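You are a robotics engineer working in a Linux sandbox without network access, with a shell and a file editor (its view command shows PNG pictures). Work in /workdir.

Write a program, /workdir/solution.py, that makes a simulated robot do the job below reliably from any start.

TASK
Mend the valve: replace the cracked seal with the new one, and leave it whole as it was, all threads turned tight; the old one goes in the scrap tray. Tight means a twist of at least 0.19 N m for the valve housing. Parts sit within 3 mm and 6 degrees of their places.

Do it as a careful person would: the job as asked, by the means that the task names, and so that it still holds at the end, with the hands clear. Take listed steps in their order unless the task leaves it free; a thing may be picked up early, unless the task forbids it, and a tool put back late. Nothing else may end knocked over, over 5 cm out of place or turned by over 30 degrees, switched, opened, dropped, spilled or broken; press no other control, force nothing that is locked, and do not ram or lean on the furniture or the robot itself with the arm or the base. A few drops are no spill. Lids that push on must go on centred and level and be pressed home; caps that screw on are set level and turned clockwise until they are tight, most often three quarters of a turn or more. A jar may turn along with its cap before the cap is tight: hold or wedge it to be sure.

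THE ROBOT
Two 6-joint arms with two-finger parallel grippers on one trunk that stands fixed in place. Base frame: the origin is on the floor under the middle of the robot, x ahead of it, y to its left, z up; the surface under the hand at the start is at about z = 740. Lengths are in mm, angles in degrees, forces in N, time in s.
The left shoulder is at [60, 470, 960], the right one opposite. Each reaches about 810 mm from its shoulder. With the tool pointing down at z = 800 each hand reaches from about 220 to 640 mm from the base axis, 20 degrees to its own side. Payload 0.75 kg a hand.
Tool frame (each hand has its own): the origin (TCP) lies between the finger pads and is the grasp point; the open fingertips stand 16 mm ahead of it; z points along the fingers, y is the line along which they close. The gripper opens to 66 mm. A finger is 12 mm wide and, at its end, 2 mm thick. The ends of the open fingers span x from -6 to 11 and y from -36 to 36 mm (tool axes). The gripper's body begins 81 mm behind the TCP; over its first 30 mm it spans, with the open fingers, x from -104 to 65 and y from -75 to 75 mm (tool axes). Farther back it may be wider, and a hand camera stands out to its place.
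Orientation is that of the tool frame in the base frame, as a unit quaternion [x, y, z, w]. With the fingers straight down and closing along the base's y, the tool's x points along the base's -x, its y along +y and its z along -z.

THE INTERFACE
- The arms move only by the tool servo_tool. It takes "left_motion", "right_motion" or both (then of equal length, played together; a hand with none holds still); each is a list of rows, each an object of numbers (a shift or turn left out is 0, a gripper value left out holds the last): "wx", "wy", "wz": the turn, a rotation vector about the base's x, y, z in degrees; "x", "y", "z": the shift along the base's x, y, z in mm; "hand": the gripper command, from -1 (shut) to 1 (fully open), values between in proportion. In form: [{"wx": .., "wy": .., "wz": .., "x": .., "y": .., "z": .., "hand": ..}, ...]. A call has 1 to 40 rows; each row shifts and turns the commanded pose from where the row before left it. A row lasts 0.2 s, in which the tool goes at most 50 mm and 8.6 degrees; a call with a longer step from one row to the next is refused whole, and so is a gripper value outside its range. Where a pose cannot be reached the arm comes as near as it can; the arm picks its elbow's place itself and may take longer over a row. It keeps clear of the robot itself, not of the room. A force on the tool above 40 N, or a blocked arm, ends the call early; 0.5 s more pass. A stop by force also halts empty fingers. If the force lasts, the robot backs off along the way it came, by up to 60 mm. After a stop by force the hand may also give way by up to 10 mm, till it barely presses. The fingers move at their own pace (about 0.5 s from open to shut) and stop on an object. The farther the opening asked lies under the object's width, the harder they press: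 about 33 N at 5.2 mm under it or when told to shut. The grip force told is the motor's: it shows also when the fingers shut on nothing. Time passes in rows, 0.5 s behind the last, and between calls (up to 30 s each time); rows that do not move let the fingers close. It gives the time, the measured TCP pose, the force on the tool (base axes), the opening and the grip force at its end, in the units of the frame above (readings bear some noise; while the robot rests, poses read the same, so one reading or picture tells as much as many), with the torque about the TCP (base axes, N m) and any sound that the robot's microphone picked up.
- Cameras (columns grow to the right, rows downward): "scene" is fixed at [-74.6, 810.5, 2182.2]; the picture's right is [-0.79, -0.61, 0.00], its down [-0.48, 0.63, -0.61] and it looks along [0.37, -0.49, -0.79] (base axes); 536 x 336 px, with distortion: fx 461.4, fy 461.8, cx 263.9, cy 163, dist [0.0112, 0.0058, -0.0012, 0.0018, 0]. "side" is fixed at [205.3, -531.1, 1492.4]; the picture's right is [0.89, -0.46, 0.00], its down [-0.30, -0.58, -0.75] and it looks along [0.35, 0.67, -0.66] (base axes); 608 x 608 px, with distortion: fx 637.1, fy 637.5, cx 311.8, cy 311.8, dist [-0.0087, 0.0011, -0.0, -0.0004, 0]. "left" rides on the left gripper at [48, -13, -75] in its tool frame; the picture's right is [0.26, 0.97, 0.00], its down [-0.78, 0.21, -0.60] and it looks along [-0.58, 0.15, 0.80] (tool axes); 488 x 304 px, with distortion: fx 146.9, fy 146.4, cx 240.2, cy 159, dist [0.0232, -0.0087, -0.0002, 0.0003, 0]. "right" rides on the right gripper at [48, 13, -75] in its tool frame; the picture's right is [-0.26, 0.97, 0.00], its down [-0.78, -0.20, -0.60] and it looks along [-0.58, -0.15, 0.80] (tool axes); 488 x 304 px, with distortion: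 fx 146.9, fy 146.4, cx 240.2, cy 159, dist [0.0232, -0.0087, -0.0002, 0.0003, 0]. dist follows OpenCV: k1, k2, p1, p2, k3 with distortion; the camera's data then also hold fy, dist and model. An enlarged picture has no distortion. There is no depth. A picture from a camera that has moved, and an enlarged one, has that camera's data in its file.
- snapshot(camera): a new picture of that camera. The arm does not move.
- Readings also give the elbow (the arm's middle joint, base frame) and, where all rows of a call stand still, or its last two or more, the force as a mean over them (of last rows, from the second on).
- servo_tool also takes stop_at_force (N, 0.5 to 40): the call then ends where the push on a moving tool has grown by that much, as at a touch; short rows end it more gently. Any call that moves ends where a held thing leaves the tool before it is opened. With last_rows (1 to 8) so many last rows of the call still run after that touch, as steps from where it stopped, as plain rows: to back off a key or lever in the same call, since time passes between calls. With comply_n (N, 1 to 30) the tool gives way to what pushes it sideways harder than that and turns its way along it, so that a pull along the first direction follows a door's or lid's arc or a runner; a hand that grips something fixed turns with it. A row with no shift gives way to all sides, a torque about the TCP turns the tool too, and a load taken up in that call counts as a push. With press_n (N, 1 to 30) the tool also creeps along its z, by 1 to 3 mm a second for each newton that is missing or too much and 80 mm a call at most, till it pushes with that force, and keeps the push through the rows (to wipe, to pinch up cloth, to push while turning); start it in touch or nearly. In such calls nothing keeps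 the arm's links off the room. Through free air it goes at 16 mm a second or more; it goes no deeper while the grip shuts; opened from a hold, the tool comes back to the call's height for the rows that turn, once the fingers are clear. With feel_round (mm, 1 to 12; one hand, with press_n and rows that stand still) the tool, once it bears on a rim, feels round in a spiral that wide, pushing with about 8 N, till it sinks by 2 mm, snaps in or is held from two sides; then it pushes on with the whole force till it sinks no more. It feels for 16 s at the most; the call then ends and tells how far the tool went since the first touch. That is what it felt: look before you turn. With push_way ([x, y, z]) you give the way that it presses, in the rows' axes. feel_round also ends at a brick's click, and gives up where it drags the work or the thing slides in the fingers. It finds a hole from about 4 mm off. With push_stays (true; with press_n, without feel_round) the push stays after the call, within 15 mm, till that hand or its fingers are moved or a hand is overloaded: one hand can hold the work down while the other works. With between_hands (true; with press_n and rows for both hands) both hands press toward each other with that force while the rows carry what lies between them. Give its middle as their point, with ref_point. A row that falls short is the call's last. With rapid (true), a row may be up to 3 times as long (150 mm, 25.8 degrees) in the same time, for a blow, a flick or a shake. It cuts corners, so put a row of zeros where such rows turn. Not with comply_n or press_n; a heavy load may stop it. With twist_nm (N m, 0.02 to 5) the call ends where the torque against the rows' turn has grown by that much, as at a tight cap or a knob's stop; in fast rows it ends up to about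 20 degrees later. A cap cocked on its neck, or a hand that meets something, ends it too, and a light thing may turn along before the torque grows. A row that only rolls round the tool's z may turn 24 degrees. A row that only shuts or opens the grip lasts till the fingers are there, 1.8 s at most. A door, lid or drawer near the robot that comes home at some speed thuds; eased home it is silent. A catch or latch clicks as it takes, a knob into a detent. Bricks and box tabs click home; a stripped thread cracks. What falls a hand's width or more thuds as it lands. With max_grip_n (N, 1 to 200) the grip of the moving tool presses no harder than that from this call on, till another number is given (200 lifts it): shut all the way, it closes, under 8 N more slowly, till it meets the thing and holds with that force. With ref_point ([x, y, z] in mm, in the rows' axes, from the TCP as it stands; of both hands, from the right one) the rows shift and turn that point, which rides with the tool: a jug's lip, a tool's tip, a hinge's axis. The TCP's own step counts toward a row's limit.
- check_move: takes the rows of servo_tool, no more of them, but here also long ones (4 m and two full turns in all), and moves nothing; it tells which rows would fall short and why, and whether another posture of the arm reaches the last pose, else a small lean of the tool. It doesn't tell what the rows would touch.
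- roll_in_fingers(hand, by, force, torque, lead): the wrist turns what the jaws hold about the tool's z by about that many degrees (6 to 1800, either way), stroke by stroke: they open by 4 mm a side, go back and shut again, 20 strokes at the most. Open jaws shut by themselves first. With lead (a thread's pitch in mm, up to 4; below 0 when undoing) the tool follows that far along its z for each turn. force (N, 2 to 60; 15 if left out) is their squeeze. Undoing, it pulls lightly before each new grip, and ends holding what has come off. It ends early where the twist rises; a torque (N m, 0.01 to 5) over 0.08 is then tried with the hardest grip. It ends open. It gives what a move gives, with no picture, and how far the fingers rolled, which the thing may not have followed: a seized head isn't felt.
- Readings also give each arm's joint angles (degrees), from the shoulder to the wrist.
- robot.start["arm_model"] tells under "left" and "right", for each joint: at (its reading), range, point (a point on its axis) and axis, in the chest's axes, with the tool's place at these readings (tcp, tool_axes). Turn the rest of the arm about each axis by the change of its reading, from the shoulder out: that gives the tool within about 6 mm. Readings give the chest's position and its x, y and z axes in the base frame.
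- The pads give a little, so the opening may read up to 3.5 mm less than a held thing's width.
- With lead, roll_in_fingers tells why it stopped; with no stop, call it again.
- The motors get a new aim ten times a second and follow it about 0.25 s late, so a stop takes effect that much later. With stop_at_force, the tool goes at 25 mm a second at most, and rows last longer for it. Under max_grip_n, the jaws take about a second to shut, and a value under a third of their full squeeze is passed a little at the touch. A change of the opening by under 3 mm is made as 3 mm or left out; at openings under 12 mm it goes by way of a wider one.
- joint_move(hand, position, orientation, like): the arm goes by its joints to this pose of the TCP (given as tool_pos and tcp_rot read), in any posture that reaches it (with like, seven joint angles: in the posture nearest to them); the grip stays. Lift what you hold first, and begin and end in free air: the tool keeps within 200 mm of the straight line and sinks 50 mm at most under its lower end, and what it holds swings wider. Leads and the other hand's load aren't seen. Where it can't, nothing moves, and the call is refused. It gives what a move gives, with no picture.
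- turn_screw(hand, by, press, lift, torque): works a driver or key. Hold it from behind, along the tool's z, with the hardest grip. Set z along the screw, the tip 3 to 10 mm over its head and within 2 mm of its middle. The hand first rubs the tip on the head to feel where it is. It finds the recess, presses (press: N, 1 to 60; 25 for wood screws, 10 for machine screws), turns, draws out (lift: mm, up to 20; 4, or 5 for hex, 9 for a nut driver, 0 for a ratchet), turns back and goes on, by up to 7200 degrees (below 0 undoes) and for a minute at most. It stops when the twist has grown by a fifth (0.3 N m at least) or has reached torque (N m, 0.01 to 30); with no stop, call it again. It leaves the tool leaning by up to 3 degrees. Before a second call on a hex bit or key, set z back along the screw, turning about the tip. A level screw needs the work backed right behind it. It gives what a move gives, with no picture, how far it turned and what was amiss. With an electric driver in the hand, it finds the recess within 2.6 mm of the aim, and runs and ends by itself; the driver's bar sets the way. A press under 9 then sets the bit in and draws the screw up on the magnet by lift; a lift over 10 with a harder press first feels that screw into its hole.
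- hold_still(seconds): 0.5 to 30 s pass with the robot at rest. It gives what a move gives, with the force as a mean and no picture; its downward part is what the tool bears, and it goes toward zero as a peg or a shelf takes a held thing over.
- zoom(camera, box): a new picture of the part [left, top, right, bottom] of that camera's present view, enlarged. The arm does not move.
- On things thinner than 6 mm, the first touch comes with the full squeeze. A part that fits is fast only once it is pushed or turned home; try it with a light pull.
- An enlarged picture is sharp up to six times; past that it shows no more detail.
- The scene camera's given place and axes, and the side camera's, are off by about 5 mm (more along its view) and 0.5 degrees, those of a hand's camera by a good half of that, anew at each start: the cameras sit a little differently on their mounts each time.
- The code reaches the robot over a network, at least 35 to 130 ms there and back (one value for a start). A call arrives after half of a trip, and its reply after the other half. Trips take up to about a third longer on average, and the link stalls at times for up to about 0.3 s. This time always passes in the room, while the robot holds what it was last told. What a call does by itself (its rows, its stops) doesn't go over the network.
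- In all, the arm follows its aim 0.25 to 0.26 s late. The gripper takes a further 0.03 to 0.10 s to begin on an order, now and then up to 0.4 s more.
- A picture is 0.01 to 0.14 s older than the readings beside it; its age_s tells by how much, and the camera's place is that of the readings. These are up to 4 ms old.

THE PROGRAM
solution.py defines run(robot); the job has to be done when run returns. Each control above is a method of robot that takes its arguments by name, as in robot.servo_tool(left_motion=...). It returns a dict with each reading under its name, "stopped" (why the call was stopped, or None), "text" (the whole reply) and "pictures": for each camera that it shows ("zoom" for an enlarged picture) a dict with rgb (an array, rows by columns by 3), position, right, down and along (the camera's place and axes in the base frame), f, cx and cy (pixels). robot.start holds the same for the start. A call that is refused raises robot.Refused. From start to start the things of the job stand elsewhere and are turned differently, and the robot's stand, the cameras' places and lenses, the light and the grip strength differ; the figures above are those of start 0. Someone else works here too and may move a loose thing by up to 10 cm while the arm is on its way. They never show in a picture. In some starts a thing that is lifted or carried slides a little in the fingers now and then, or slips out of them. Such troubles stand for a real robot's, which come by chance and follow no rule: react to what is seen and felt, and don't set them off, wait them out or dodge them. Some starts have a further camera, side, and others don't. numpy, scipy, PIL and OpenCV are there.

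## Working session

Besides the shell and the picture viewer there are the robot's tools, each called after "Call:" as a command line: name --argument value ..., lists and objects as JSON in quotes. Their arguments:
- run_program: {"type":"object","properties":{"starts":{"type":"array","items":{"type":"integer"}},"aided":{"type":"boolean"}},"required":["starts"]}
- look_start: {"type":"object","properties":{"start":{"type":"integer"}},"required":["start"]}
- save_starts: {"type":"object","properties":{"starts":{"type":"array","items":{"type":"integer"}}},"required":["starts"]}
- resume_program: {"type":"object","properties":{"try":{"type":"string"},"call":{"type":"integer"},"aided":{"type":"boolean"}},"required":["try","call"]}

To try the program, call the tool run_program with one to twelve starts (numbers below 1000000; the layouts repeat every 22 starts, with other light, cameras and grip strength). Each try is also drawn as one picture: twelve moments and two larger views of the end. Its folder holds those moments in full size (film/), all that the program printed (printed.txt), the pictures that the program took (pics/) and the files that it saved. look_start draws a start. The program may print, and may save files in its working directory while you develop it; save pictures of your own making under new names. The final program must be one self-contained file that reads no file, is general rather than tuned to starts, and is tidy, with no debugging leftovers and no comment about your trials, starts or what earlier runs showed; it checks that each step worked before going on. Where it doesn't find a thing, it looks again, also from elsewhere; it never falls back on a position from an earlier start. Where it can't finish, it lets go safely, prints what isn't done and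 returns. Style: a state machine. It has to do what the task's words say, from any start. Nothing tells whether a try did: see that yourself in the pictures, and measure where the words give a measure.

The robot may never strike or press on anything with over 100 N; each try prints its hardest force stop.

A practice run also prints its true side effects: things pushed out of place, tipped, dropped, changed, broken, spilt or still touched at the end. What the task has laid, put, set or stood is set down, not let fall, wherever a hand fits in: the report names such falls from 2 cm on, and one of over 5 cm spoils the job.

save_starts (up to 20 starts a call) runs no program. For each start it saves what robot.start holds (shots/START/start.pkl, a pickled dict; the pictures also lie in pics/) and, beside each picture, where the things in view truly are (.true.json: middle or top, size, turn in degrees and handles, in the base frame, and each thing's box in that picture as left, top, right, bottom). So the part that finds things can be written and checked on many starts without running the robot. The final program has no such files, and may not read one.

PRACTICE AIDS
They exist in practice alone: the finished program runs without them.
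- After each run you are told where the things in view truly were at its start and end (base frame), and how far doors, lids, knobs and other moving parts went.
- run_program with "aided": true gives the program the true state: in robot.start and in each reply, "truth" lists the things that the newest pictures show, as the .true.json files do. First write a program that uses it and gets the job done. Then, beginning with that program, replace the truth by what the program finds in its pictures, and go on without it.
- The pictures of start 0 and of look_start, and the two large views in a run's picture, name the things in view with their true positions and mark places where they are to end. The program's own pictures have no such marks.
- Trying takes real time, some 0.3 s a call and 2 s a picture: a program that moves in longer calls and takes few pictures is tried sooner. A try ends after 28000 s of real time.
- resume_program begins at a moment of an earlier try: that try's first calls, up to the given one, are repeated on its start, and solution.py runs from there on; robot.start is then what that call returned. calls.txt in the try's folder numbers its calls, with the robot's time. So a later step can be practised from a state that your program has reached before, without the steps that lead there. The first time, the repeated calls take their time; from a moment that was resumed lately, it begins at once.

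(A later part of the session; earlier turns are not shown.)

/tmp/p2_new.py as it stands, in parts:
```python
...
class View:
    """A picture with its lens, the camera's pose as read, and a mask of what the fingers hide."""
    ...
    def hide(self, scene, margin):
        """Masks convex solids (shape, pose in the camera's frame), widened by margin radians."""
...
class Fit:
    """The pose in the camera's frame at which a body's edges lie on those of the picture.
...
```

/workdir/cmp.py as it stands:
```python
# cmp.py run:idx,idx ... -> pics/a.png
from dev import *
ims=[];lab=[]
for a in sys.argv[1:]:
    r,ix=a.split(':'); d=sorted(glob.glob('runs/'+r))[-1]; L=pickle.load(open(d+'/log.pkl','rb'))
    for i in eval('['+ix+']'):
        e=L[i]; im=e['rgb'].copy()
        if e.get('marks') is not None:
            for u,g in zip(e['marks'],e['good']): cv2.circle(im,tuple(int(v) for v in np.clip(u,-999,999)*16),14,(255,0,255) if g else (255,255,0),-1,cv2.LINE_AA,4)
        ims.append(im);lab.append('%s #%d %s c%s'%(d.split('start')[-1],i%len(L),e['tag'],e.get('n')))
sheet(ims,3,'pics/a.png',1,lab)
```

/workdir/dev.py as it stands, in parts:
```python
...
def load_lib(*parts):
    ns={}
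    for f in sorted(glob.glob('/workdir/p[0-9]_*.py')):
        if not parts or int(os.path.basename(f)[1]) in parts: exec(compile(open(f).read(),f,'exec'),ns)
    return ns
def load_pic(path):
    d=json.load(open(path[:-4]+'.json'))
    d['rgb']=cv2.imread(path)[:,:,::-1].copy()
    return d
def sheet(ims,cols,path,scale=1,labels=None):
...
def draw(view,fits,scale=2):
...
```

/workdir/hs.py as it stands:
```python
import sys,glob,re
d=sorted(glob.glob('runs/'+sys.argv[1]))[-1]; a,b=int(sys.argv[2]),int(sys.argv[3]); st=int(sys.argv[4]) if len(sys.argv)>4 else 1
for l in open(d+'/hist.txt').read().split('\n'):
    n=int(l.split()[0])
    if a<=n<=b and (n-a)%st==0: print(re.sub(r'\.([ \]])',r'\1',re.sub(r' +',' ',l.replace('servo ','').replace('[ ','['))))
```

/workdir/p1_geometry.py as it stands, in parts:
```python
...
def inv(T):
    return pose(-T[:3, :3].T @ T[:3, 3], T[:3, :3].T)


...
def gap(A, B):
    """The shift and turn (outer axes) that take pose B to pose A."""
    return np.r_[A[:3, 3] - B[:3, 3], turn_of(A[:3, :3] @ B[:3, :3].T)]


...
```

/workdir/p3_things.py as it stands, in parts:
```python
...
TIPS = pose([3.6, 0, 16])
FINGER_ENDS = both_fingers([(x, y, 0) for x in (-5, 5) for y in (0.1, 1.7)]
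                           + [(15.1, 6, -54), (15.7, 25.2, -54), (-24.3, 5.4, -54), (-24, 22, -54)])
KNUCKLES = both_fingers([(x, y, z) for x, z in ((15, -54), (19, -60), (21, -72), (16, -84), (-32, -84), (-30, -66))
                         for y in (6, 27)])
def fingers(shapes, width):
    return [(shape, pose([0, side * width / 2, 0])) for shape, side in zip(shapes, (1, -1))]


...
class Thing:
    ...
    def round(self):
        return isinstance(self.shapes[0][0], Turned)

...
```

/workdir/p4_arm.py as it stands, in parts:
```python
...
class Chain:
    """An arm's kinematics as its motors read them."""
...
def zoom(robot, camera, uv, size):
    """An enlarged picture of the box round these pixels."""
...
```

Call:
run_program --starts '[0,1,3,5,6,7,8,9,12,13,16,17]' --aided true

```text
start 0: the program ran to its end; ended at 764 s after 365 calls; force stops 0; side effects: fv piston is still touched; picture: runs/076_start0/film.png
truly, at the start (base frame, mm): valve piston middle [570.0, 260.0, 822.0], turned -90.0 degrees; new seal middle [489.0, 21.0, 762.0], turned -112.0 degrees; backing collar middle [570.0, 260.0, 799.0], turned -90.0 degrees; valve housing middle [570.0, 260.0, 804.0], turned -90.0 degrees; housing lid middle [570.0, 260.0, 845.0], turned -90.0 degrees; overflow funnel middle [570.0, 260.0, 884.0], turned -90.0 degrees; scrap top [570.0, -230.0, 744.0], turned -90.0 degrees; seal stand middle [489.0, 21.0, 753.0], turned -112.0 degrees; scrap tray middle [570.0, -230.0, 752.0], turned -90.0 degrees
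truly, at the end (base frame, mm): valve piston middle [354.0, 129.0, 958.0], turned -121.0 degrees; new seal middle [353.0, 129.0, 926.0], turned -131.0 degrees; backing collar middle [354.0, 130.0, 936.0], turned -150.0 degrees; valve float middle [353.0, 129.0, 956.0], turned -146.0 degrees; valve housing middle [570.0, 260.0, 804.0], turned -90.0 degrees; housing lid middle [463.0, 478.0, 749.0], turned -90.0 degrees; overflow funnel middle [422.0, 557.0, 759.0], turned -56.0 degrees; cracked seal middle [328.0, -3.0, 742.0], turned -164.0 degrees; scrap top [570.0, -230.0, 744.0], turned -90.0 degrees; seal stand middle [488.0, 21.0, 753.0], turned -112.0 degrees; scrap tray middle [570.0, -230.0, 752.0], turned -90.0 degrees
== take_stack call 363 t 759.1
END AttributeError("'Hand' object has no attribute 'spot'")[('drive', 1664), ('take_stack', 1475), ('grasp', 1103)]

start 1: the program ran to its end; ended at 736 s after 355 calls; force stops 0; side effects: fv piston is still touched; picture: runs/076_start1/film.png
truly, at the start (base frame, mm): valve piston middle [520.0, 310.0, 822.0], turned -90.0 degrees; new seal middle [532.0, 38.0, 762.0], turned -80.0 degrees; valve housing middle [520.0, 310.0, 804.0], turned -90.0 degrees; housing lid middle [520.0, 310.0, 845.0], turned -90.0 degrees; overflow funnel middle [520.0, 310.0, 884.0], turned -90.0 degrees; cracked seal middle [520.0, 310.0, 789.0], turned -90.0 degrees; scrap top [520.0, -180.0, 744.0], turned -90.0 degrees; seal stand middle [532.0, 38.0, 753.0], turned -80.0 degrees; scrap tray middle [520.0, -180.0, 752.0], turned -90.0 degrees
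truly, at the end (base frame, mm): valve piston middle [362.0, 134.0, 957.0], turned -122.0 degrees; new seal middle [361.0, 134.0, 924.0], turned -107.0 degrees; backing collar middle [362.0, 134.0, 934.0], turned -143.0 degrees; valve float middle [362.0, 134.0, 954.0], turned -141.0 degrees; valve housing middle [520.0, 310.0, 804.0], turned -90.0 degrees; housing lid middle [350.0, 613.0, 749.0], turned -67.0 degrees; overflow funnel middle [430.0, 573.0, 759.0], turned -56.0 degrees; cracked seal middle [334.0, 0.0, 742.0], turned -165.0 degrees; scrap top [520.0, -180.0, 744.0], turned -90.0 degrees; seal stand middle [532.0, 38.0, 753.0], turned -80.0 degrees; scrap tray middle [520.0, -180.0, 752.0], turned -90.0 degrees; leaflet middle [760.0, 78.0, 873.0], turned -92.0 degrees
TROUBLE thread_collar call 323 the collar does not show on the piston ['let_go_on', 'check_level']
== take_stack call 353 t 732.9
END AttributeError("'Hand' object has no attribute 'spot'")[('drive', 1664), ('take_stack', 1475), ('grasp', 1103)]

start 3: the program ran to its end; ended at 790 s after 364 calls; force stops 0; side effects: fv piston is still touched; picture: runs/076_start3/film.png
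truly, at the start (base frame, mm): valve piston middle [520.0, 310.0, 822.0], turned -90.0 degrees; new seal middle [368.0, 131.0, 762.0], turned -86.0 degrees; backing collar middle [520.0, 310.0, 799.0], turned -90.0 degrees; valve housing middle [520.0, 310.0, 804.0], turned -90.0 degrees; housing lid middle [520.0, 310.0, 845.0], turned -90.0 degrees; overflow funnel middle [520.0, 310.0, 884.0], turned -90.0 degrees; cracked seal middle [520.0, 310.0, 789.0], turned -90.0 degrees; scrap top [520.0, -180.0, 744.0], turned -90.0 degrees; seal stand middle [368.0, 131.0, 753.0], turned -86.0 degrees; scrap tray middle [520.0, -180.0, 752.0], turned -90.0 degrees
truly, at the end (base frame, mm): valve piston middle [355.0, 136.0, 954.0], turned -124.0 degrees; new seal middle [355.0, 136.0, 923.0], turned -87.0 degrees; backing collar middle [355.0, 136.0, 933.0], turned -146.0 degrees; valve float middle [355.0, 136.0, 953.0], turned -145.0 degrees; valve housing middle [520.0, 310.0, 804.0], turned -90.0 degrees; housing lid middle [352.0, 576.0, 749.0], turned -74.0 degrees; overflow funnel middle [439.0, 574.0, 759.0], turned -58.0 degrees; cracked seal middle [320.0, 5.0, 742.0], turned -167.0 degrees; scrap top [520.0, -180.0, 744.0], turned -90.0 degrees; seal stand middle [368.0, 131.0, 753.0], turned -86.0 degrees; scrap tray middle [520.0, -180.0, 752.0], turned -90.0 degrees; leaflet middle [758.0, 148.0, 873.0], turned -97.0 degrees
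TROUBLE thread_collar call 335 the collar does not show on the piston ['let_go_on', 'check_level']
== take_stack call 362 t 787.0
END AttributeError("'Hand' object has no attribute 'spot'")[('drive', 1664), ('take_stack', 1475), ('grasp', 1103)]

start 5: the program ran to its end; ended at 776 s after 369 calls; force stops 0; side effects: fv piston is still touched; picture: runs/076_start5/film.png
truly, at the start (base frame, mm): valve piston middle [570.0, 310.0, 822.0], turned -90.0 degrees; new seal middle [438.0, 92.0, 762.0], turned -63.0 degrees; backing collar middle [570.0, 310.0, 799.0], turned -90.0 degrees; valve housing middle [570.0, 310.0, 804.0], turned -90.0 degrees; housing lid middle [570.0, 310.0, 845.0], turned -90.0 degrees; overflow funnel middle [570.0, 310.0, 884.0], turned -90.0 degrees; cracked seal middle [570.0, 310.0, 789.0], turned -90.0 degrees; scrap top [570.0, -180.0, 744.0], turned -90.0 degrees; seal stand middle [438.0, 92.0, 753.0], turned -63.0 degrees; scrap tray middle [570.0, -180.0, 752.0], turned -90.0 degrees
truly, at the end (base frame, mm): valve piston middle [361.0, 134.0, 955.0], turned -123.0 degrees; new seal middle [361.0, 134.0, 923.0], turned -67.0 degrees; backing collar middle [361.0, 134.0, 933.0], turned -145.0 degrees; valve float middle [361.0, 134.0, 953.0], turned -144.0 degrees; valve housing middle [570.0, 310.0, 804.0], turned -90.0 degrees; housing lid middle [508.0, 595.0, 749.0], turned -80.0 degrees; overflow funnel middle [418.0, 584.0, 759.0], turned -54.0 degrees; cracked seal middle [334.0, 2.0, 742.0], turned -165.0 degrees; scrap top [570.0, -180.0, 744.0], turned -90.0 degrees; seal stand middle [438.0, 92.0, 753.0], turned -63.0 degrees; scrap tray middle [570.0, -180.0, 752.0], turned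 -90.0 degrees
TROUBLE thread_collar call 338 the collar does not show on the piston ['let_go_on', 'check_level']
== take_stack call 367 t 773.4
END AttributeError("'Hand' object has no attribute 'spot'")[('drive', 1664), ('take_stack', 1475), ('grasp', 1103)]

start 6: the program ran to its end; ended at 363 s after 139 calls; force stops 0; side effects: fv piston is still touched; picture: runs/076_start6/film.png
truly, at the start (base frame, mm): valve piston middle [470.0, 310.0, 822.0], turned -90.0 degrees; new seal middle [427.0, 78.0, 762.0], turned -80.0 degrees; backing collar middle [470.0, 310.0, 799.0], turned -90.0 degrees; valve housing middle [470.0, 310.0, 804.0], turned -90.0 degrees; housing lid middle [470.0, 310.0, 845.0], turned -90.0 degrees; overflow funnel middle [470.0, 310.0, 884.0], turned -90.0 degrees; cracked seal middle [470.0, 310.0, 789.0], turned -90.0 degrees; scrap top [470.0, -180.0, 744.0], turned -90.0 degrees; seal stand middle [427.0, 78.0, 753.0], turned -80.0 degrees; scrap tray middle [470.0, -180.0, 752.0], turned -90.0 degrees
truly, at the end (base frame, mm): valve piston middle [357.0, 131.0, 958.0], turned -122.0 degrees; new seal middle [427.0, 78.0, 762.0], turned -80.0 degrees; backing collar middle [357.0, 131.0, 935.0], turned -121.0 degrees; valve float middle [357.0, 131.0, 955.0], turned -120.0 degrees; valve housing middle [470.0, 310.0, 804.0], turned -90.0 degrees; housing lid middle [356.0, 131.0, 976.0], turned -119.0 degrees; overflow funnel middle [430.0, 561.0, 759.0], turned -58.0 degrees; cracked seal middle [358.0, 131.0, 925.0], turned -121.0 degrees; scrap top [470.0, -180.0, 744.0], turned -90.0 degrees; seal stand middle [427.0, 78.0, 753.0], turned -80.0 degrees; scrap tray middle [470.0, -180.0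, 752.0], turned -90.0 degrees; leaflet middle [705.0, 100.0, 873.0], turned -89.0 degrees
TROUBLE hand_over call 69 the piston's foot does not show []
TROUBLE hand_over call 83 the piston's foot does not show []
TROUBLE hand_over call 97 the piston's foot does not show []
TROUBLE hand_over call 111 the piston's foot does not show []
TROUBLE hand_over call 125 the piston's foot does not show []
TROUBLE hand_over call 139 the piston's foot does not show []
== hand_over call 132 t 342.5
END Trouble("the piston's foot does not show")

start 7: the program ran to its end; ended at 506 s after 212 calls; force stops 3, the hardest at 40 N; side effects: fv piston is still touched; picture: runs/076_start7/film.png
truly, at the start (base frame, mm): valve piston middle [570.0, 260.0, 822.0], turned -90.0 degrees; new seal middle [466.0, -18.0, 762.0], turned -128.0 degrees; valve housing middle [570.0, 260.0, 804.0], turned -90.0 degrees; housing lid middle [570.0, 260.0, 845.0], turned -90.0 degrees; overflow funnel middle [570.0, 260.0, 884.0], turned -90.0 degrees; scrap top [570.0, -230.0, 744.0], turned -90.0 degrees; seal stand middle [466.0, -18.0, 753.0], turned -128.0 degrees; scrap tray middle [570.0, -230.0, 752.0], turned -90.0 degrees; leaflet middle [741.0, -8.0, 873.0], turned -91.0 degrees
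truly, at the end (base frame, mm): valve piston middle [332.0, 133.0, 1074.0], turned -120.0 degrees; new seal middle [466.0, -18.0, 762.0], turned -128.0 degrees; backing collar middle [484.0, 622.0, 748.0], turned -74.0 degrees; valve float middle [342.0, 521.0, 752.0], turned -85.0 degrees; valve housing middle [570.0, 260.0, 804.0], turned -90.0 degrees; housing lid middle [383.0, 630.0, 749.0], turned -65.0 degrees; overflow funnel middle [424.0, 551.0, 759.0], turned -58.0 degrees; cracked seal middle [336.0, 137.0, 1047.0], turned -141.0 degrees; scrap top [570.0, -230.0, 744.0], turned -90.0 degrees; seal stand middle [466.0, -18.0, 753.0], turned -128.0 degrees
TROUBLE strip call 199 the cracked seal sticks on the tube []
TROUBLE strip call 208 row 1 steps farther than a row can; nothing moved ['present', 'straight', 'move']
TROUBLE recover call 209 the left hand does not reach [ 359.  131. 1142.] ['rise', 'straight', 'move']
TROUBLE recover call 210 the left hand does not reach [ 359.  131. 1143.] ['rise', 'straight', 'move']
TROUBLE recover call 211 the left hand does not reach [ 359.  131. 1143.] ['rise', 'straight', 'move']
TROUBLE recover call 212 the left hand does not reach [ 359.  131. 1144.] ['rise', 'straight', 'move']
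== recover call 211 t 504.4
END OutOfReach('the left hand does not reach [ 359.  131. 1144.]')

start 8: the program ran to its end; ended at 824 s after 401 calls; force stops 0; side effects: fv piston is still touched; picture: runs/076_start8/film.png
truly, at the start (base frame, mm): valve piston middle [570.0, 310.0, 822.0], turned -90.0 degrees; new seal middle [420.0, 139.0, 762.0], turned -113.0 degrees; valve housing middle [570.0, 310.0, 804.0], turned -90.0 degrees; housing lid middle [570.0, 310.0, 845.0], turned -90.0 degrees; overflow funnel middle [570.0, 310.0, 884.0], turned -90.0 degrees; cracked seal middle [570.0, 310.0, 789.0], turned -90.0 degrees; scrap top [570.0, -180.0, 744.0], turned -90.0 degrees; seal stand middle [420.0, 139.0, 753.0], turned -113.0 degrees; scrap tray middle [570.0, -180.0, 752.0], turned -90.0 degrees
truly, at the end (base frame, mm): valve piston middle [362.0, 128.0, 957.0], turned -131.0 degrees; new seal middle [363.0, 128.0, 924.0], turned -120.0 degrees; backing collar middle [362.0, 127.0, 934.0], turned -155.0 degrees; valve float middle [363.0, 128.0, 954.0], turned -148.0 degrees; valve housing middle [570.0, 310.0, 804.0], turned -90.0 degrees; housing lid middle [464.0, 508.0, 749.0], turned -94.0 degrees; overflow funnel middle [425.0, 588.0, 759.0], turned -54.0 degrees; cracked seal middle [331.0, -4.0, 742.0], turned 177.0 degrees; scrap top [570.0, -180.0, 744.0], turned -90.0 degrees; seal stand middle [420.0, 139.0, 753.0], turned -113.0 degrees; scrap tray middle [570.0, -180.0, 752.0], turned -90.0 degrees; leaflet middle [781.0, 262.0, 873.0], turned -77.0 degrees
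TROUBLE lift_stack call 67 the piston has slipped out of the left hand ['slide', 'move', 'follow']
TROUBLE strip call 213 the cracked seal has slipped out of the left hand ['logged_shove', 'shove', 'send']
TROUBLE thread_collar call 369 the collar does not show on the piston ['let_go_on', 'check_level']
== take_stack call 399 t 821.0
END AttributeError("'Hand' object has no attribute 'spot'")[('drive', 1664), ('take_stack', 1475), ('grasp', 1103)]

start 9: the program ran to its end; ended at 451 s after 182 calls; force stops 0; side effects: fv worn is still touched; fv piston is still touched; fv backing is still touched; picture: runs/076_start9/film.png
truly, at the start (base frame, mm): valve piston middle [520.0, 360.0, 822.0], turned -90.0 degrees; new seal middle [435.0, 167.0, 762.0], turned -58.0 degrees; valve housing middle [520.0, 360.0, 804.0], turned -90.0 degrees; housing lid middle [520.0, 360.0, 845.0], turned -90.0 degrees; overflow funnel middle [520.0, 360.0, 884.0], turned -90.0 degrees; cracked seal middle [520.0, 360.0, 789.0], turned -90.0 degrees; scrap top [520.0, -130.0, 744.0], turned -90.0 degrees; seal stand middle [435.0, 167.0, 753.0], turned -58.0 degrees; scrap tray middle [520.0, -130.0, 752.0], turned -90.0 degrees
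truly, at the end (base frame, mm): valve piston middle [361.0, 133.0, 958.0], turned -131.0 degrees; new seal middle [435.0, 167.0, 762.0], turned -58.0 degrees; backing collar middle [359.0, 130.0, 935.0], turned -132.0 degrees; valve float middle [416.0, 698.0, 752.0], turned -73.0 degrees; valve housing middle [520.0, 360.0, 804.0], turned -90.0 degrees; housing lid middle [506.0, 618.0, 749.0], turned -87.0 degrees; overflow funnel middle [414.0, 609.0, 759.0], turned -54.0 degrees; cracked seal middle [360.0, 131.0, 925.0], turned -132.0 degrees; scrap top [520.0, -130.0, 744.0], turned -90.0 degrees; seal stand middle [435.0, 167.0, 753.0], turned -58.0 degrees; scrap tray middle [520.0, -130.0, 752.0], turned -90.0 degrees; leaflet middle [760.0, 267.0, 873.0], turned -98.0 degrees
TROUBLE strip call 136 the fingers missed the collar ['grasp', 'logged_close', 'close_on']
TROUBLE strip call 146 the fingers missed the collar ['grasp', 'logged_close', 'close_on']
TROUBLE strip call 154 the fingers missed the collar ['grasp', 'logged_close', 'close_on']
TROUBLE strip call 164 the fingers missed the collar ['grasp', 'logged_close', 'close_on']
TROUBLE strip call 173 the fingers missed the collar ['grasp', 'logged_close', 'close_on']
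TROUBLE strip call 182 the fingers missed the collar ['grasp', 'logged_close', 'close_on']
== strip call 176 t 433.3
END Trouble('the fingers missed the collar')

start 12: the program ran to its end; ended at 76 s after 54 calls; force stops 0; side effects: none; picture: runs/076_start12/film.png
truly, at the start (base frame, mm): valve piston middle [520.0, 260.0, 822.0], turned -90.0 degrees; new seal middle [519.0, -58.0, 762.0], turned -79.0 degrees; valve housing middle [520.0, 260.0, 804.0], turned -90.0 degrees; housing lid middle [520.0, 260.0, 845.0], turned -90.0 degrees; overflow funnel middle [520.0, 260.0, 884.0], turned -90.0 degrees; scrap top [520.0, -230.0, 744.0], turned -90.0 degrees; seal stand middle [519.0, -58.0, 753.0], turned -79.0 degrees; scrap tray middle [520.0, -230.0, 752.0], turned -90.0 degrees
truly, at the end (base frame, mm): valve piston middle [520.0, 260.0, 822.0], turned -90.0 degrees; new seal middle [519.0, -58.0, 762.0], turned -79.0 degrees; valve housing middle [520.0, 260.0, 804.0], turned -90.0 degrees; housing lid middle [520.0, 260.0, 845.0], turned -90.0 degrees; overflow funnel middle [520.0, 260.0, 884.0], turned -90.0 degrees; scrap top [520.0, -230.0, 744.0], turned -90.0 degrees; scrap tray middle [520.0, -230.0, 752.0], turned -90.0 degrees; seal stand middle [519.0, -58.0, 753.0], turned -79.0 degrees
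TROUBLE find_valve call 4 the fingers do not show []
TROUBLE find_valve call 14 the fingers do not show []
TROUBLE find_valve call 24 the fingers do not show []
TROUBLE find_valve call 34 the fingers do not show []
TROUBLE find_valve call 44 the fingers do not show []
TROUBLE find_valve call 54 the fingers do not show []
== find_valve call 50 t 71.5
END Trouble('the fingers do not show')

start 13: the program ran to its end; ended at 757 s after 359 calls; force stops 0; side effects: fv piston is still touched; picture: runs/076_start13/film.png
truly, at the start (base frame, mm): valve piston middle [470.0, 310.0, 822.0], turned -90.0 degrees; new seal middle [475.0, 83.0, 762.0], turned -67.0 degrees; valve housing middle [470.0, 310.0, 804.0], turned -90.0 degrees; housing lid middle [470.0, 310.0, 845.0], turned -90.0 degrees; overflow funnel middle [470.0, 310.0, 884.0], turned -90.0 degrees; scrap top [470.0, -180.0, 744.0], turned -90.0 degrees; scrap tray middle [470.0, -180.0, 752.0], turned -90.0 degrees
truly, at the end (base frame, mm): valve piston middle [361.0, 134.0, 956.0], turned -117.0 degrees; new seal middle [361.0, 134.0, 923.0], turned -72.0 degrees; backing collar middle [361.0, 135.0, 933.0], turned -141.0 degrees; valve float middle [362.0, 135.0, 953.0], turned -146.0 degrees; valve housing middle [470.0, 310.0, 804.0], turned -90.0 degrees; housing lid middle [358.0, 525.0, 749.0], turned -81.0 degrees; overflow funnel middle [440.0, 563.0, 759.0], turned -55.0 degrees; cracked seal middle [328.0, 3.0, 742.0], turned -163.0 degrees; scrap top [470.0, -180.0, 744.0], turned -90.0 degrees; seal stand middle [475.0, 83.0, 753.0], turned -67.0 degrees; scrap tray middle [470.0, -180.0, 752.0], turned -90.0 degrees; leaflet middle [744.0, 166.0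, 873.0], turned -88.0 degrees
TROUBLE thread_collar call 322 the collar does not show on the piston ['let_go_on', 'check_level']
== take_stack call 357 t 753.3
END AttributeError("'Hand' object has no attribute 'spot'")[('drive', 1664), ('take_stack', 1475), ('grasp', 1103)]

start 16: the program ran to its end; ended at 711 s after 341 calls; force stops 0; side effects: fv piston is still touched; picture: runs/076_start16/film.png
truly, at the start (base frame, mm): valve piston middle [520.0, 210.0, 822.0], turned -90.0 degrees; new seal middle [498.0, -105.0, 762.0], turned -60.0 degrees; valve housing middle [520.0, 210.0, 804.0], turned -90.0 degrees; housing lid middle [520.0, 210.0, 845.0], turned -90.0 degrees; overflow funnel middle [520.0, 210.0, 884.0], turned -90.0 degrees; cracked seal middle [520.0, 210.0, 789.0], turned -90.0 degrees; scrap top [520.0, -280.0, 744.0], turned -90.0 degrees; seal stand middle [498.0, -105.0, 753.0], turned -60.0 degrees
truly, at the end (base frame, mm): valve piston middle [355.0, 134.0, 957.0], turned -106.0 degrees; new seal middle [354.0, 133.0, 927.0], turned -105.0 degrees; backing collar middle [355.0, 133.0, 937.0], turned -128.0 degrees; valve float middle [355.0, 134.0, 957.0], turned -136.0 degrees; valve housing middle [520.0, 210.0, 804.0], turned -90.0 degrees; housing lid middle [364.0, 471.0, 749.0], turned -85.0 degrees; overflow funnel middle [447.0, 508.0, 759.0], turned -58.0 degrees; cracked seal middle [322.0, 0.0, 742.0], turned -155.0 degrees; scrap top [520.0, -280.0, 744.0], turned -90.0 degrees; seal stand middle [498.0, -105.0, 753.0], turned -60.0 degrees; leaflet middle [744.0, 4.0, 873.0], turned -98.0 degrees
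TROUBLE thread_collar call 312 the collar does not show on the piston ['let_go_on', 'check_level']
== take_stack call 339 t 707.2
END AttributeError("'Hand' object has no attribute 'spot'")[('drive', 1664), ('take_stack', 1475), ('grasp', 1103)]

start 17: the program ran to its end; ended at 804 s after 377 calls; force stops 0; side effects: fv piston is still touched; picture: runs/076_start17/film.png
truly, at the start (base frame, mm): valve piston middle [520.0, 310.0, 822.0], turned -90.0 degrees; new seal middle [543.0, -11.0, 762.0], turned -106.0 degrees; valve housing middle [520.0, 310.0, 804.0], turned -90.0 degrees; housing lid middle [520.0, 310.0, 845.0], turned -90.0 degrees; overflow funnel middle [520.0, 310.0, 884.0], turned -90.0 degrees; scrap top [520.0, -180.0, 744.0], turned -90.0 degrees; seal stand middle [543.0, -11.0, 753.0], turned -106.0 degrees; scrap tray middle [520.0, -180.0, 752.0], turned -90.0 degrees
truly, at the end (base frame, mm): valve piston middle [355.0, 130.0, 959.0], turned -123.0 degrees; new seal middle [354.0, 130.0, 927.0], turned -145.0 degrees; backing collar middle [355.0, 130.0, 937.0], turned -144.0 degrees; valve float middle [355.0, 130.0, 957.0], turned -142.0 degrees; valve housing middle [520.0, 310.0, 804.0], turned -90.0 degrees; housing lid middle [507.0, 569.0, 749.0], turned -81.0 degrees; overflow funnel middle [418.0, 580.0, 759.0], turned -54.0 degrees; cracked seal middle [327.0, -3.0, 742.0], turned -176.0 degrees; scrap top [520.0, -180.0, 744.0], turned -90.0 degrees; seal stand middle [542.0, -10.0, 753.0], turned -106.0 degrees; scrap tray middle [520.0, -180.0, 752.0], turned -90.0 degrees; leaflet middle [763.0, 195.0, 873.0], turned -92.0 degrees
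TROUBLE strip call 186 the cracked seal has slipped out of the left hand ['logged_shove', 'shove', 'send']
TROUBLE thread_collar call 341 the collar does not show on the piston ['let_go_on', 'check_level']
== take_stack call 375 t 799.8
END AttributeError("'Hand' object has no attribute 'spot'")[('drive', 1664), ('take_stack', 1475), ('grasp', 1103)]
```

```bash
cd /workdir && for s in 1 3 13; do grep -B7 -A5 'TROUBLE thread_collar' runs/076_start$s/full.txt | cut -c1-150; echo; done; grep -B4 -m2 'TROUBLE' runs/076_start6/full.txt | cut -c1-150;  grep -B3 -m3 'TROUBLE' runs/076_start9/full.txt | cut -c1-150; grep -B12 -m1 'TROUBLE' runs/076_start7/full.txt | cut -c1-150; python3 hs.py 076_start7 176 200
```

```text
   close collar at [-0.5 -0.1  5.3] -> [-0.3 -0.   5.5] w 32.8 F [-1.  -0.9 -2.5] [-1.4 -1.2  0.3]
   #41 l collar 0.91 n290 [-0.1 -0.3  0.7 -0.1 -0.1] err [-3.4 -2.   0.2] tilt 0.4/1
   #42 l piston 0.71 n166 [-1.3  0.5 -1.2  0.  -0. ] err [-3.1 -1.4 -1.1] tilt 0.2/0
   shove 33 calls, short -1.0 F [-5.9  5.2 -3.6] work moved [-0.7 -1.4 -7.6]
   #43 l piston 0.58 n157 [ 0.5 -1.6  1.3 -1.1 -0.1] err [-2.9 -2.4  0. ] tilt 1.9/2
   #44 l piston 0.59 n137 [-2.  -0.5  2.  -0.5  1.3] err [-4.2 -1.8  0.7] tilt 1.8/2
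   gauge collar False 921.7 err [-4.7 -2.3  0.7] tilt 1.8/1
TROUBLE thread_collar call 323 the collar does not show on the piston ['let_go_on', 'check_level']
== recover call 323 t 661.9
== find_lost call 326 t 670.3
   #45 l piston 0.89 n222 [ 1.3 -0.2 -1.3 -0.1 -0.6] err [-3.2 -1.9 -0.3] tilt 1.3/1
   gauge collar True 22.7 err [-3.4 -2.3 -0.6] tilt 1.3/1
== thread_float call 329 t 671.9

   #41 l collar 1.00 n307 [-0.3  0.1  0.2 -0.2  0.1] err [-10.6   0.8   0.2] tilt 0.2/0
   close collar at [1.5 1.  7.8] -> [1.1 0.6 8.5] w 32.8 F [-5.6 -1.6 -1. ] [-8.2 -3.1  0.2]
   #42 l collar 0.83 n266 [0.5 0.3 1.1 0.2 0.1] err [ 6.6 -5.  -0.4] tilt 0.8/1
   #43 l piston 0.83 n180 [ 0.2  0.6  0.3 -0.  -0. ] err [ 6.  -5.1  0.8] tilt 0.6/1
   shove 36 calls, short -2.2 F [-2.1  1.6 -3.4] work moved [ -0.2  -2.8 -19.1]
   #44 l piston 0.63 n161 [-0.6 -1.2 -0.8 -1.2  0.5] err [ 6.4 -5.9 -0.4] tilt 2.4/2
   gauge collar False 910.4 err [ 4.9 -5.7 -1.6] tilt 2.4/1
TROUBLE thread_collar call 335 the collar does not show on the piston ['let_go_on', 'check_level']
== recover call 335 t 716.9
== find_lost call 338 t 723.1
   #45 l piston 0.84 n208 [ 0.9  0.5  0.4  0.3 -0.5] err [ 6.8 -5.3  0.4] tilt 1.5/2
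   gauge collar True 22.8 err [ 5.5 -4.8 -0.9] tilt 1.5/1
== thread_float call 341 t 724.8

   #42 l collar 0.80 n253 [-1.4  0.3  1.  -0.   0.1] err [-1.3 -3.3  0.3] tilt 0.5/0
   #43 l piston 0.69 n151 [-0.9  0.3 -0.6  0.   0. ] err [-1.7 -3.3 -0.3] tilt 0.2/1
   shove 10 calls, short 0.1 F [-2.9  3.  -5.6] work moved [ 0.3 -0.2  0.9]
   shove 34 calls, short -2.2 F [ 0.3 -0.3 -0.8] work moved [-0.2 -1.7 -9.4]
   #44 l piston 0.51 n140 [-0.8  0.1  0.4  0.1  0.6] err [-2.2 -4.  -0.2] tilt 1.5/1
   #45 l piston 0.55 n127 [ 1.4 -0.6  0.4 -0.3 -0.5] err [-1.1 -4.4 -0.2] tilt 1.4/1
   gauge collar False 915.6 err [-1.1 -5.  -1.4] tilt 1.4/1
TROUBLE thread_collar call 322 the collar does not show on the piston ['let_go_on', 'check_level']
== recover call 322 t 669.5
== find_lost call 325 t 677.9
   #46 l piston 0.82 n206 [-0.9 -0.7 -0.5 -0.2  0.5] err [-1.7 -4.5 -0.6] tilt 1.3/1
   gauge collar True 23.0 err [-1.9 -5.   0.4] tilt 1.3/1
== thread_float call 328 t 679.5

== hand_over call 62 t 149.1
   #13 l piston 0.54 n135 [-3.6  0.5  1.3  0.4  1.2] err [ 3.2 -0.6  0.8] tilt 1.3/1
   #14 l piston 0.60 n122 [-3.5  0.5  1.6  0.4  1.3] err [ 2.4 -0.6  0.1] tilt 1.4/1
   #15 r piston 0.21 n29 [-8.6  3.7  8.9  5.3 -4.9] err [-10.   -2.    9.5] tilt 6.8/1
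TROUBLE hand_over call 69 the piston's foot does not show []
--
== hand_over call 76 t 189.6
   #16 l piston 0.56 n140 [-0.1  0.1 -0.7  0.1  0.2] err [ 3.  -0.6  0.1] tilt 0.4/1
   #17 l piston 0.62 n123 [-0.1 -0.  -0.5 -0.   0.2] err [ 3.1 -0.6  0.4] tilt 0.4/1
   #18 r piston 0.22 n31 [-6.   6.5 10.8  2.5 -5.7] err [-8.1  2.8 10.2] tilt 5.8/1
TROUBLE hand_over call 83 the piston's foot does not show []
== strip call 127 t 312.8
   #25 l piston 0.89 n270 [ 1.6 -1.1 -0.9 -3.   0.3] err [0.8 2.  0.3] tilt 5.8/6
   close collar at [ 0.5 -0.2  7.3] -> [-0.1 -1.5  8. ] w 41.6 F [-0.2  1.3 -2. ] [-1.4 -0.5  0.1]
TROUBLE strip call 136 the fingers missed the collar ['grasp', 'logged_close', 'close_on']
--
== strip call 139 t 349.1
   #26 l piston 0.73 n222 [ 1.2  0.9  0.2 -0.7 -0.2] err [1.9 3.5 0.7] tilt 0.8/1
   close collar at [-1.4  0.5  6.6] -> [-2.7 -2.6  7.3] w 41.6 F [ 1.  -1.3  0.6] [-0.1 -2.3  0.7]
TROUBLE strip call 146 the fingers missed the collar ['grasp', 'logged_close', 'close_on']
--
== strip call 149 t 372.8
   #27 l piston 0.91 n277 [ 0.  -0.3 -0.2 -0.4  0.2] err [1.1 3.1 1.1] tilt 1.2/1
   close collar at [-0.4 -0.6  8.4] -> [-1.5 -2.2  8.8] w 41.6 F [ 1.3 -2.   0. ] [ 1.  -2.8  1.5]
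TROUBLE strip call 154 the fingers missed the collar ['grasp', 'logged_close', 'close_on']
   #28 l piston 0.90 n209 [ 0.8  0.7 -0.3  0.6 -0.8] err [ 7.8 -2.   0.2] tilt 1.1/1
   close cracked seal at [ 1.  -0.3 -0.4] -> [ 0.9 -0.4 -0.3] w 48.8 F [ 2.2 -2.4  0.1] [ 2.  -2.   0.8]
   shove 10 calls, short -2.3 F [ 2.2 -4.   2.5] work moved [ 2.3 -0.   4.9]
   #29 l piston 0.86 n197 [-0.1 -0.   0.3 -0.3 -0.4] err [ 8.3 -2.3  0.5] tilt 1.6/1
   gauge cracked seal True 28.0 err [ 7.9 -2.2  0.5] tilt 1.6/13
== strip call 170 t 436.9
   #30 l piston 0.87 n205 [ 0.1 -0.  -0.2  0.   0.1] err [ 8.2 -2.3 -0. ] tilt 1.5/1
   close cracked seal at [ 0.6 -0.2 -3.5] -> [ 0.9  0.1 -3.4] w 47.2 F [ 2.4 -3.4  0.7] [ 5. -5.  2.]
   ! call 186 servo_tool  stopped in row 2 (left hand): the force on the tool passed its limit at 40 N (the readings 
   ! call 193 servo_tool  stopped in row 2 (left hand): the force on the tool passed its limit at 40 N (the readings 
   ! call 197 servo_tool  stopped in row 2 (left hand): the force on the tool passed its limit at 40 N (the readings 
   shove 22 calls, short 73.3 F [-2.2  1.3 27.9] work moved [ 2.3  1.3 58.9]
TROUBLE strip call 199 the cracked seal sticks on the tube []
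176 t451.6 [359.5 137.9 209.2] F[5 -5 2] w47.2 | [359.7 119.5 177.5] F[-0 -1 1] w30.5
177 t454.1 [358.9 136.7 209.4] F[2 -3 1] w47.2 | [359.9 119.4 177.5] F[0 -1 1] w30.5
178 t455.1 [357.9 136.9 211.6] F[-5 8 -14] w47.2 | [359 120 180.1] F[-2 -2 4] w30.5
179 t456.2 [357.7 136.9 212.5] F[ 0 1 -14] w47.2 | [359.1 120.1 180.6] F[-2 -2 3] w30.5
180 t457.2 [358 136.8 214 ] F[ 1 0 -17] w47.2 | [358.9 120.3 182 ] F[-1 -2 4] w30.5
181 t458.3 [358.9 136.4 218.2] F[ 8 -8 -12] w47.2 | [360 119.8 186.4] F[-1 -4 6] w30.5
182 t459.3 [360 136.2 224.7] F[-2 6 -21] w47.2 | [361.1 119.4 192.5] F[-1 -5 8] w30.5
183 t460.4 [360.4 135.7 230.1] F[-9 15 -20] w47.2 | [361.9 119.5 197.5] F[-2 -6 10] w30.5
184 t461.4 [361.4 135.1 238.3] F[-10 17 -22] w47.2 | [362.7 119.5 205.4] F[-1 -8 14] w30.5
185 t462.5 [362.3 134.7 250 ] F[-12 20 -26] w47.2 | [363.8 119.5 216.8] F[-2 -8 17] w30.5
186 t463.6 [362.1 133.6 263.6] F[2 -4 5] w47.2 | [364.3 119.7 226.3] F[1 2 -1] w30.5
187 t464.6 [360.8 132.5 271.9] F[-12 21 -17] w47.2 | [363.4 119.6 233.9] F[-2 -2 3] w30.5
188 t465.7 [359.6 132.4 280.7] F[-10 19 -20] w47.2 | [362.3 119.9 242.4] F[-4 -6 8] w30.5
189 t466.7 [358.5 132 289.4] F[-9 20 -22] w47.2 | [361.2 120.1 250.7] F[-4 -7 11] w30.5
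190 t467.8 [356.8 131.9 299.5] F[-6 17 -22] w47.2 | [360.2 120.6 259.1] F[-4 -8 14] w30.5
191 t469.0 [353.9 131.8 309 ] F[-7 19 -28] w47.2 | [358.1 121.3 265.7] F[-5 -6 16] w30.5
192 t470.0 [351.2 131.9 315.8] F[-7 21 -33] w47.2 | [356.4 121.8 271.2] F[-6 -7 19] w30.5
193 t470.9 [350 132 319.9] F[3 -5 5] w47.2 | [355.7 122.4 272.3] F[0 1 0] w30.5
194 t472.0 [347.4 131.4 326.9] F[-11 22 -20] w47.2 | [353.4 122.3 279.6] F[-2 -3 4] w30.5
195 t473.0 [344.6 131 334.5] F[-8 20 -22] w47.2 | [351.3 122.6 286.8] F[-4 -4 7] w30.5
196 t474.1 [341.5 130.7 343.6] F[-8 22 -26] w47.2 | [348.7 123 295.9] F[-5 -6 11] w30.5
197 t475.4 [337.7 130.2 356.4] F[-3 4 -4] w47.2 | [345.5 123.1 308.2] F[1 1 -0] w30.5
198 t476.4 [337.7 130.2 356.3] F[-2 4 -4] w47.2 | [345.5 123.1 308.2] F[1 2 -2] w30.5
199 t485.2 [360.7 134.9 257.2] F[-2 1 28] w47.2 | [362.6 119.2 235.8] F[ 7 1 -26] w30.5
200 t486.7 [359.3 133.9 256.6] F[-5 4 25] w66.0 | [361.7 119.7 235.5] F[ 7 2 -25] w30.5
```

```bash
cd /workdir && for d in runs/076_start*; do echo "$d $(grep -A3 'close cracked seal' $d/full.txt | grep -E 'close|shove|TROUB' | sed 's/ *close cracked seal at.*->//; s/F \[[^]]*\]//g; s/  */ /g; s/\[[^]]*\] *$//' | cut -c1-60 | tr '\n' ';')"; done; ls runs/076_start12/pics | head -8; ls runs/076_start9/pics | head; python3 cmp.py '076_start1:43,44,45' '076_start6:14,15,18'
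```

```text
runs/076_start0  [ 0.2 -0.7 0.1] w 48.4 ; shove 8 calls, short -1.4 work moved ; [-0.3 0.1 -5.1] w 47.1 ; shove 25 calls, short -0.7 work moved ;
runs/076_start1  [ 0.2 0.3 -0.8] w 48.6 ; shove 10 calls, short -1.8 work moved ; [ 0.2 0.7 -3.5] w 47.2 ; shove 30 calls, short -23.0 work moved ;
runs/076_start12 
runs/076_start13  [ 0.1 -0.1 0.2] w 48.7 ; shove 9 calls, short -4.1 work moved ; [ 0.2 0.2 -3.1] w 47.6 ; shove 24 calls, short -4.8 work moved ;
runs/076_start16  [-0.3 0.1 -0.3] w 48.4 ; shove 7 calls, short -0.5 work moved ; [ 0.2 -0. -4.3] w 48.7 ; shove 25 calls, short -0.5 work moved ;
runs/076_start17  [-0.7 0.7 -0.8] w 48.6 ; shove 9 calls, short 0.1 work moved ; [-0.4 0.2 -3.9] w 47.3 ;TROUBLE strip call 186 the cracked seal has slipped out of t; [ 1.1 -0.3 -3.9] w 48.6 ; shove 23 calls, short -6.2 work moved ;
runs/076_start3  [ 0.1 -0.4 -1. ] w 48.7 ; shove 7 calls, short 0.3 work moved ; [-0.3 0.8 -2.3] w 47.0 ; shove 25 calls, short -0.4 work moved ;
runs/076_start5  [-1.4 0.6 -0.8] w 48.6 ; shove 8 calls, short -0.3 work moved ; [-0.2 -1. -5.5] w 47.2 ; shove 25 calls, short -2.2 work moved ;
runs/076_start6 
runs/076_start7  [ 0.9 -0.4 -0.3] w 48.8 ; shove 10 calls, short -2.3 work moved ; [ 0.9 0.1 -3.4] w 47.2 ;
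runs/076_start8  [ 0.5 0.3 -0.5] w 47.5 ; shove 9 calls, short -7.1 work moved ; [ 0.2 0.2 -6. ] w 48.6 ;TROUBLE strip call 213 the cracked seal has slipped out of t; [ 0.3 -0.4 -3.8] w 48.6 ; shove 16 calls, short -9.0 work moved ;
runs/076_start9 
000_left.json
000_left.png
000_right.json
000_right.png
000_scene.json
000_scene.png
000_side.json
000_side.png
000_left.json
000_left.png
000_right.json
000_right.png
000_scene.json
000_scene.png
000_side.json
000_side.png
004_zoom.json
004_zoom.png
```

View /workdir/pics/a.png

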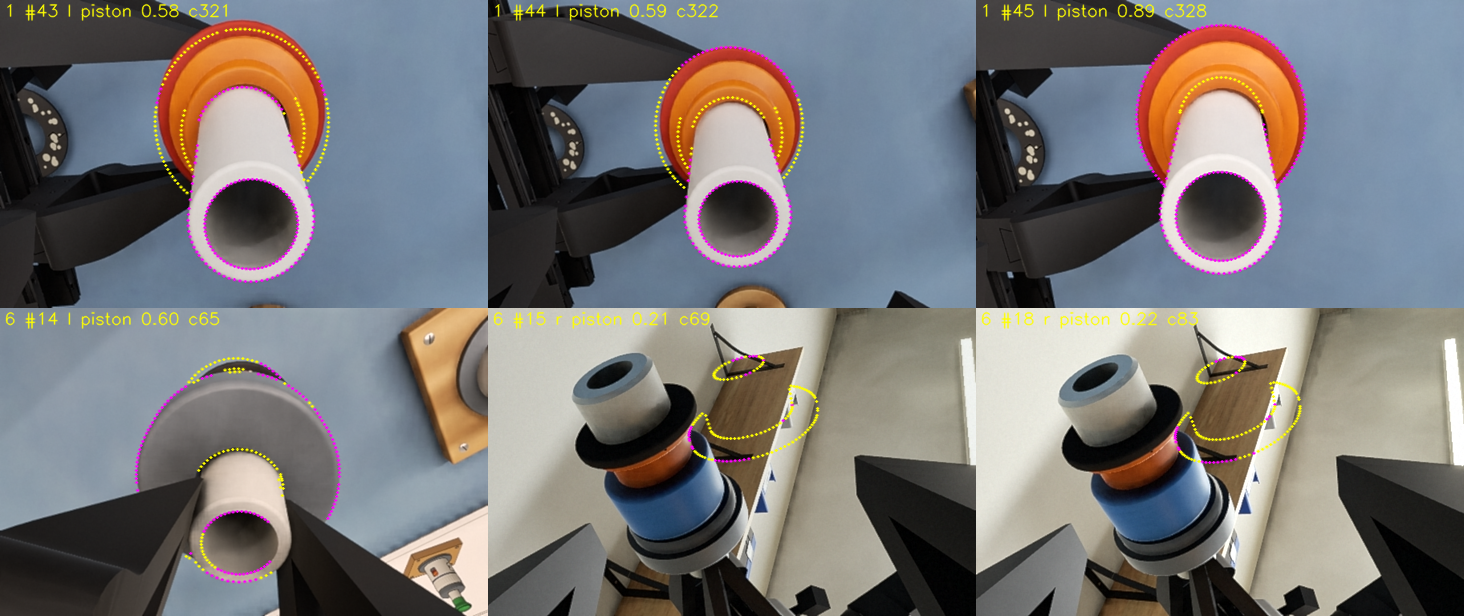

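```bash
cd /workdir && cat > an23.py <<'E'
from dev import *
N=load_lib(1,2,3,4); globals().update({k:v for k,v in N.items() if not k.startswith('__')})
ims=[];lab=[]
def eye0(st,side):
    ch=Chain(st,side); return inv(ch.tool@TIPS)@View(st['pictures'][side]).read
for d in sorted(glob.glob('runs/076_start*'))+sorted(glob.glob('runs/072_start[24]'))+sorted(glob.glob('runs/072_start1[01]')):
    s=int(d.split('start')[-1]); st=pickle.load(open('shots/%d/start.pkl'%s,'rb'))
    for side,f in zip(('left','right'),sorted(glob.glob(d+'/pics/*zoom.png'))[:2]):
        v=View(load_pic(f)); eye=eye0(st,side)
        v.hide([(sh,inv(eye)@T) for sh,T in fingers(KNUCKLES,66)],0.15)
        fit=Fit(v,fingers(FINGER_ENDS,66),inv(eye),[4,4,4,.2,.2,.2])
        print(s,side,'%.2f'%fit.share,fit.count,gap(inv(fit.T),eye).round(1),np.sqrt(np.diag(np.linalg.inv(fit.info)))[:3])
        if s in (9,12,0): ims.append(draw(v,fit,1)); lab.append('%d %s %.2f'%(s,side,fit.share))
sheet(ims,3,'pics/a.png',1,lab)
E
python3 an23.py
```

```text
0 left 0.93 136 [ 1.8 -2.  -1.4  0.  -0.  -0.3] [0.02 0.04 0.08]
0 right 1.00 132 [-2.4 -0.5  2.4  0.2 -0.2  0.2] [0.02 0.03 0.07]
1 left 1.00 136 [ 1.6  1.1 -0.7 -0.2  0.1  0. ] [0.03 0.04 0.07]
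1 right 1.00 134 [-3.2 -1.   0.6  0.  -0.1  0.4] [0.02 0.03 0.07]
12 left 0.99 136 [ 0.6 -0.1  1.3  0.1  0.2 -0.4] [0.02 0.04 0.07]
12 right 0.64 82 [ 2.6  1.1  6.5 -0.   0.   0.1] [0.07 0.14 0.2 ]
13 left 0.95 130 [ 0.3  0.6 -0.3 -0.1 -0.1 -0.3] [0.02 0.04 0.08]
13 right 1.00 132 [-4.3  0.5  4.6 -0.  -0.1  0.2] [0.02 0.03 0.07]
16 left 1.00 137 [-2.1  2.8 -2.6 -0.1 -0.  -0.2] [0.02 0.03 0.07]
16 right 1.00 141 [ 2.1  0.5 -1.9 -0.2  0.2  0.1] [0.02 0.04 0.08]
17 left 0.93 141 [-1.5 -2.9 -3.6 -0.2 -0.  -0.5] [0.02 0.04 0.09]
17 right 1.00 124 [-2.3 -1.9  6.1 -0.1 -0.1  0.1] [0.03 0.03 0.06]
3 left 0.99 137 [-1.   0.7 -1.  -0.   0.1  0.2] [0.02 0.04 0.07]
3 right 1.00 143 [-3.8  0.9  0.3 -0.2  0.   0.2] [0.02 0.03 0.07]
5 left 1.00 137 [-3.7 -1.6  4.  -0.1  0.1 -0.2] [0.02 0.03 0.07]
5 right 1.00 137 [ 1.   1.5  2.2 -0.   0.   0.1] [0.02 0.04 0.07]
6 left 0.99 139 [ 0.9 -1.4  0.8 -0.1 -0.  -0.3] [0.02 0.04 0.07]
6 right 1.00 136 [ 0.8 -0.5  0.1  0.1  0.1  0.3] [0.02 0.04 0.07]
7 left 1.00 137 [-1.1  0.6  0.7 -0.2  0.  -0.2] [0.02 0.03 0.07]
7 right 0.97 136 [-0.7  0.2 -0.8  0.3  0.1 -0.1] [0.02 0.04 0.07]
8 left 0.99 143 [-1.6 -1.7  0.2  0.  -0.2 -0.3] [0.02 0.04 0.07]
8 right 1.00 138 [-0.2  0.5 -0.6  0.   0.1  0.2] [0.02 0.04 0.07]
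9 left 0.84 107 [ 1.3  1.6  5.  -0.1  0.1  1. ] [0.03 0.04 0.11]
9 right 1.00 145 [ 2.2  1.2 -3.8 -0.1  0.1  0.2] [0.02 0.04 0.08]
2 left 0.97 132 [ 1.8  0.1  0.3 -0.3  0.2 -0.2] [0.03 0.04 0.08]
2 right 0.97 134 [ 1.2 -0.7 -1.8  0.1 -0.   0.2] [0.03 0.04 0.07]
4 left 0.99 140 [-0.6 -2.1  1.8  0.2  0.1 -0.6] [0.02 0.04 0.07]
4 right 1.00 141 [-1.4 -0.2 -0.7  0.2 -0.1 -0.2] [0.02 0.04 0.07]
10 left 0.97 143 [-4.1 -2.4  0.5 -0.2  0.1 -0.2] [0.02 0.04 0.07]
10 right 1.00 134 [-3.9 -3.7 -0.9  0.  -0.   0.1] [0.02 0.03 0.06]
11 left 1.00 139 [ 2.6  0.7 -2.  -0.1 -0.1 -0.2] [0.03 0.04 0.08]
11 right 1.00 137 [-2.8  0.8  2.2  0.1 -0.   0.1] [0.02 0.03 0.07]
```

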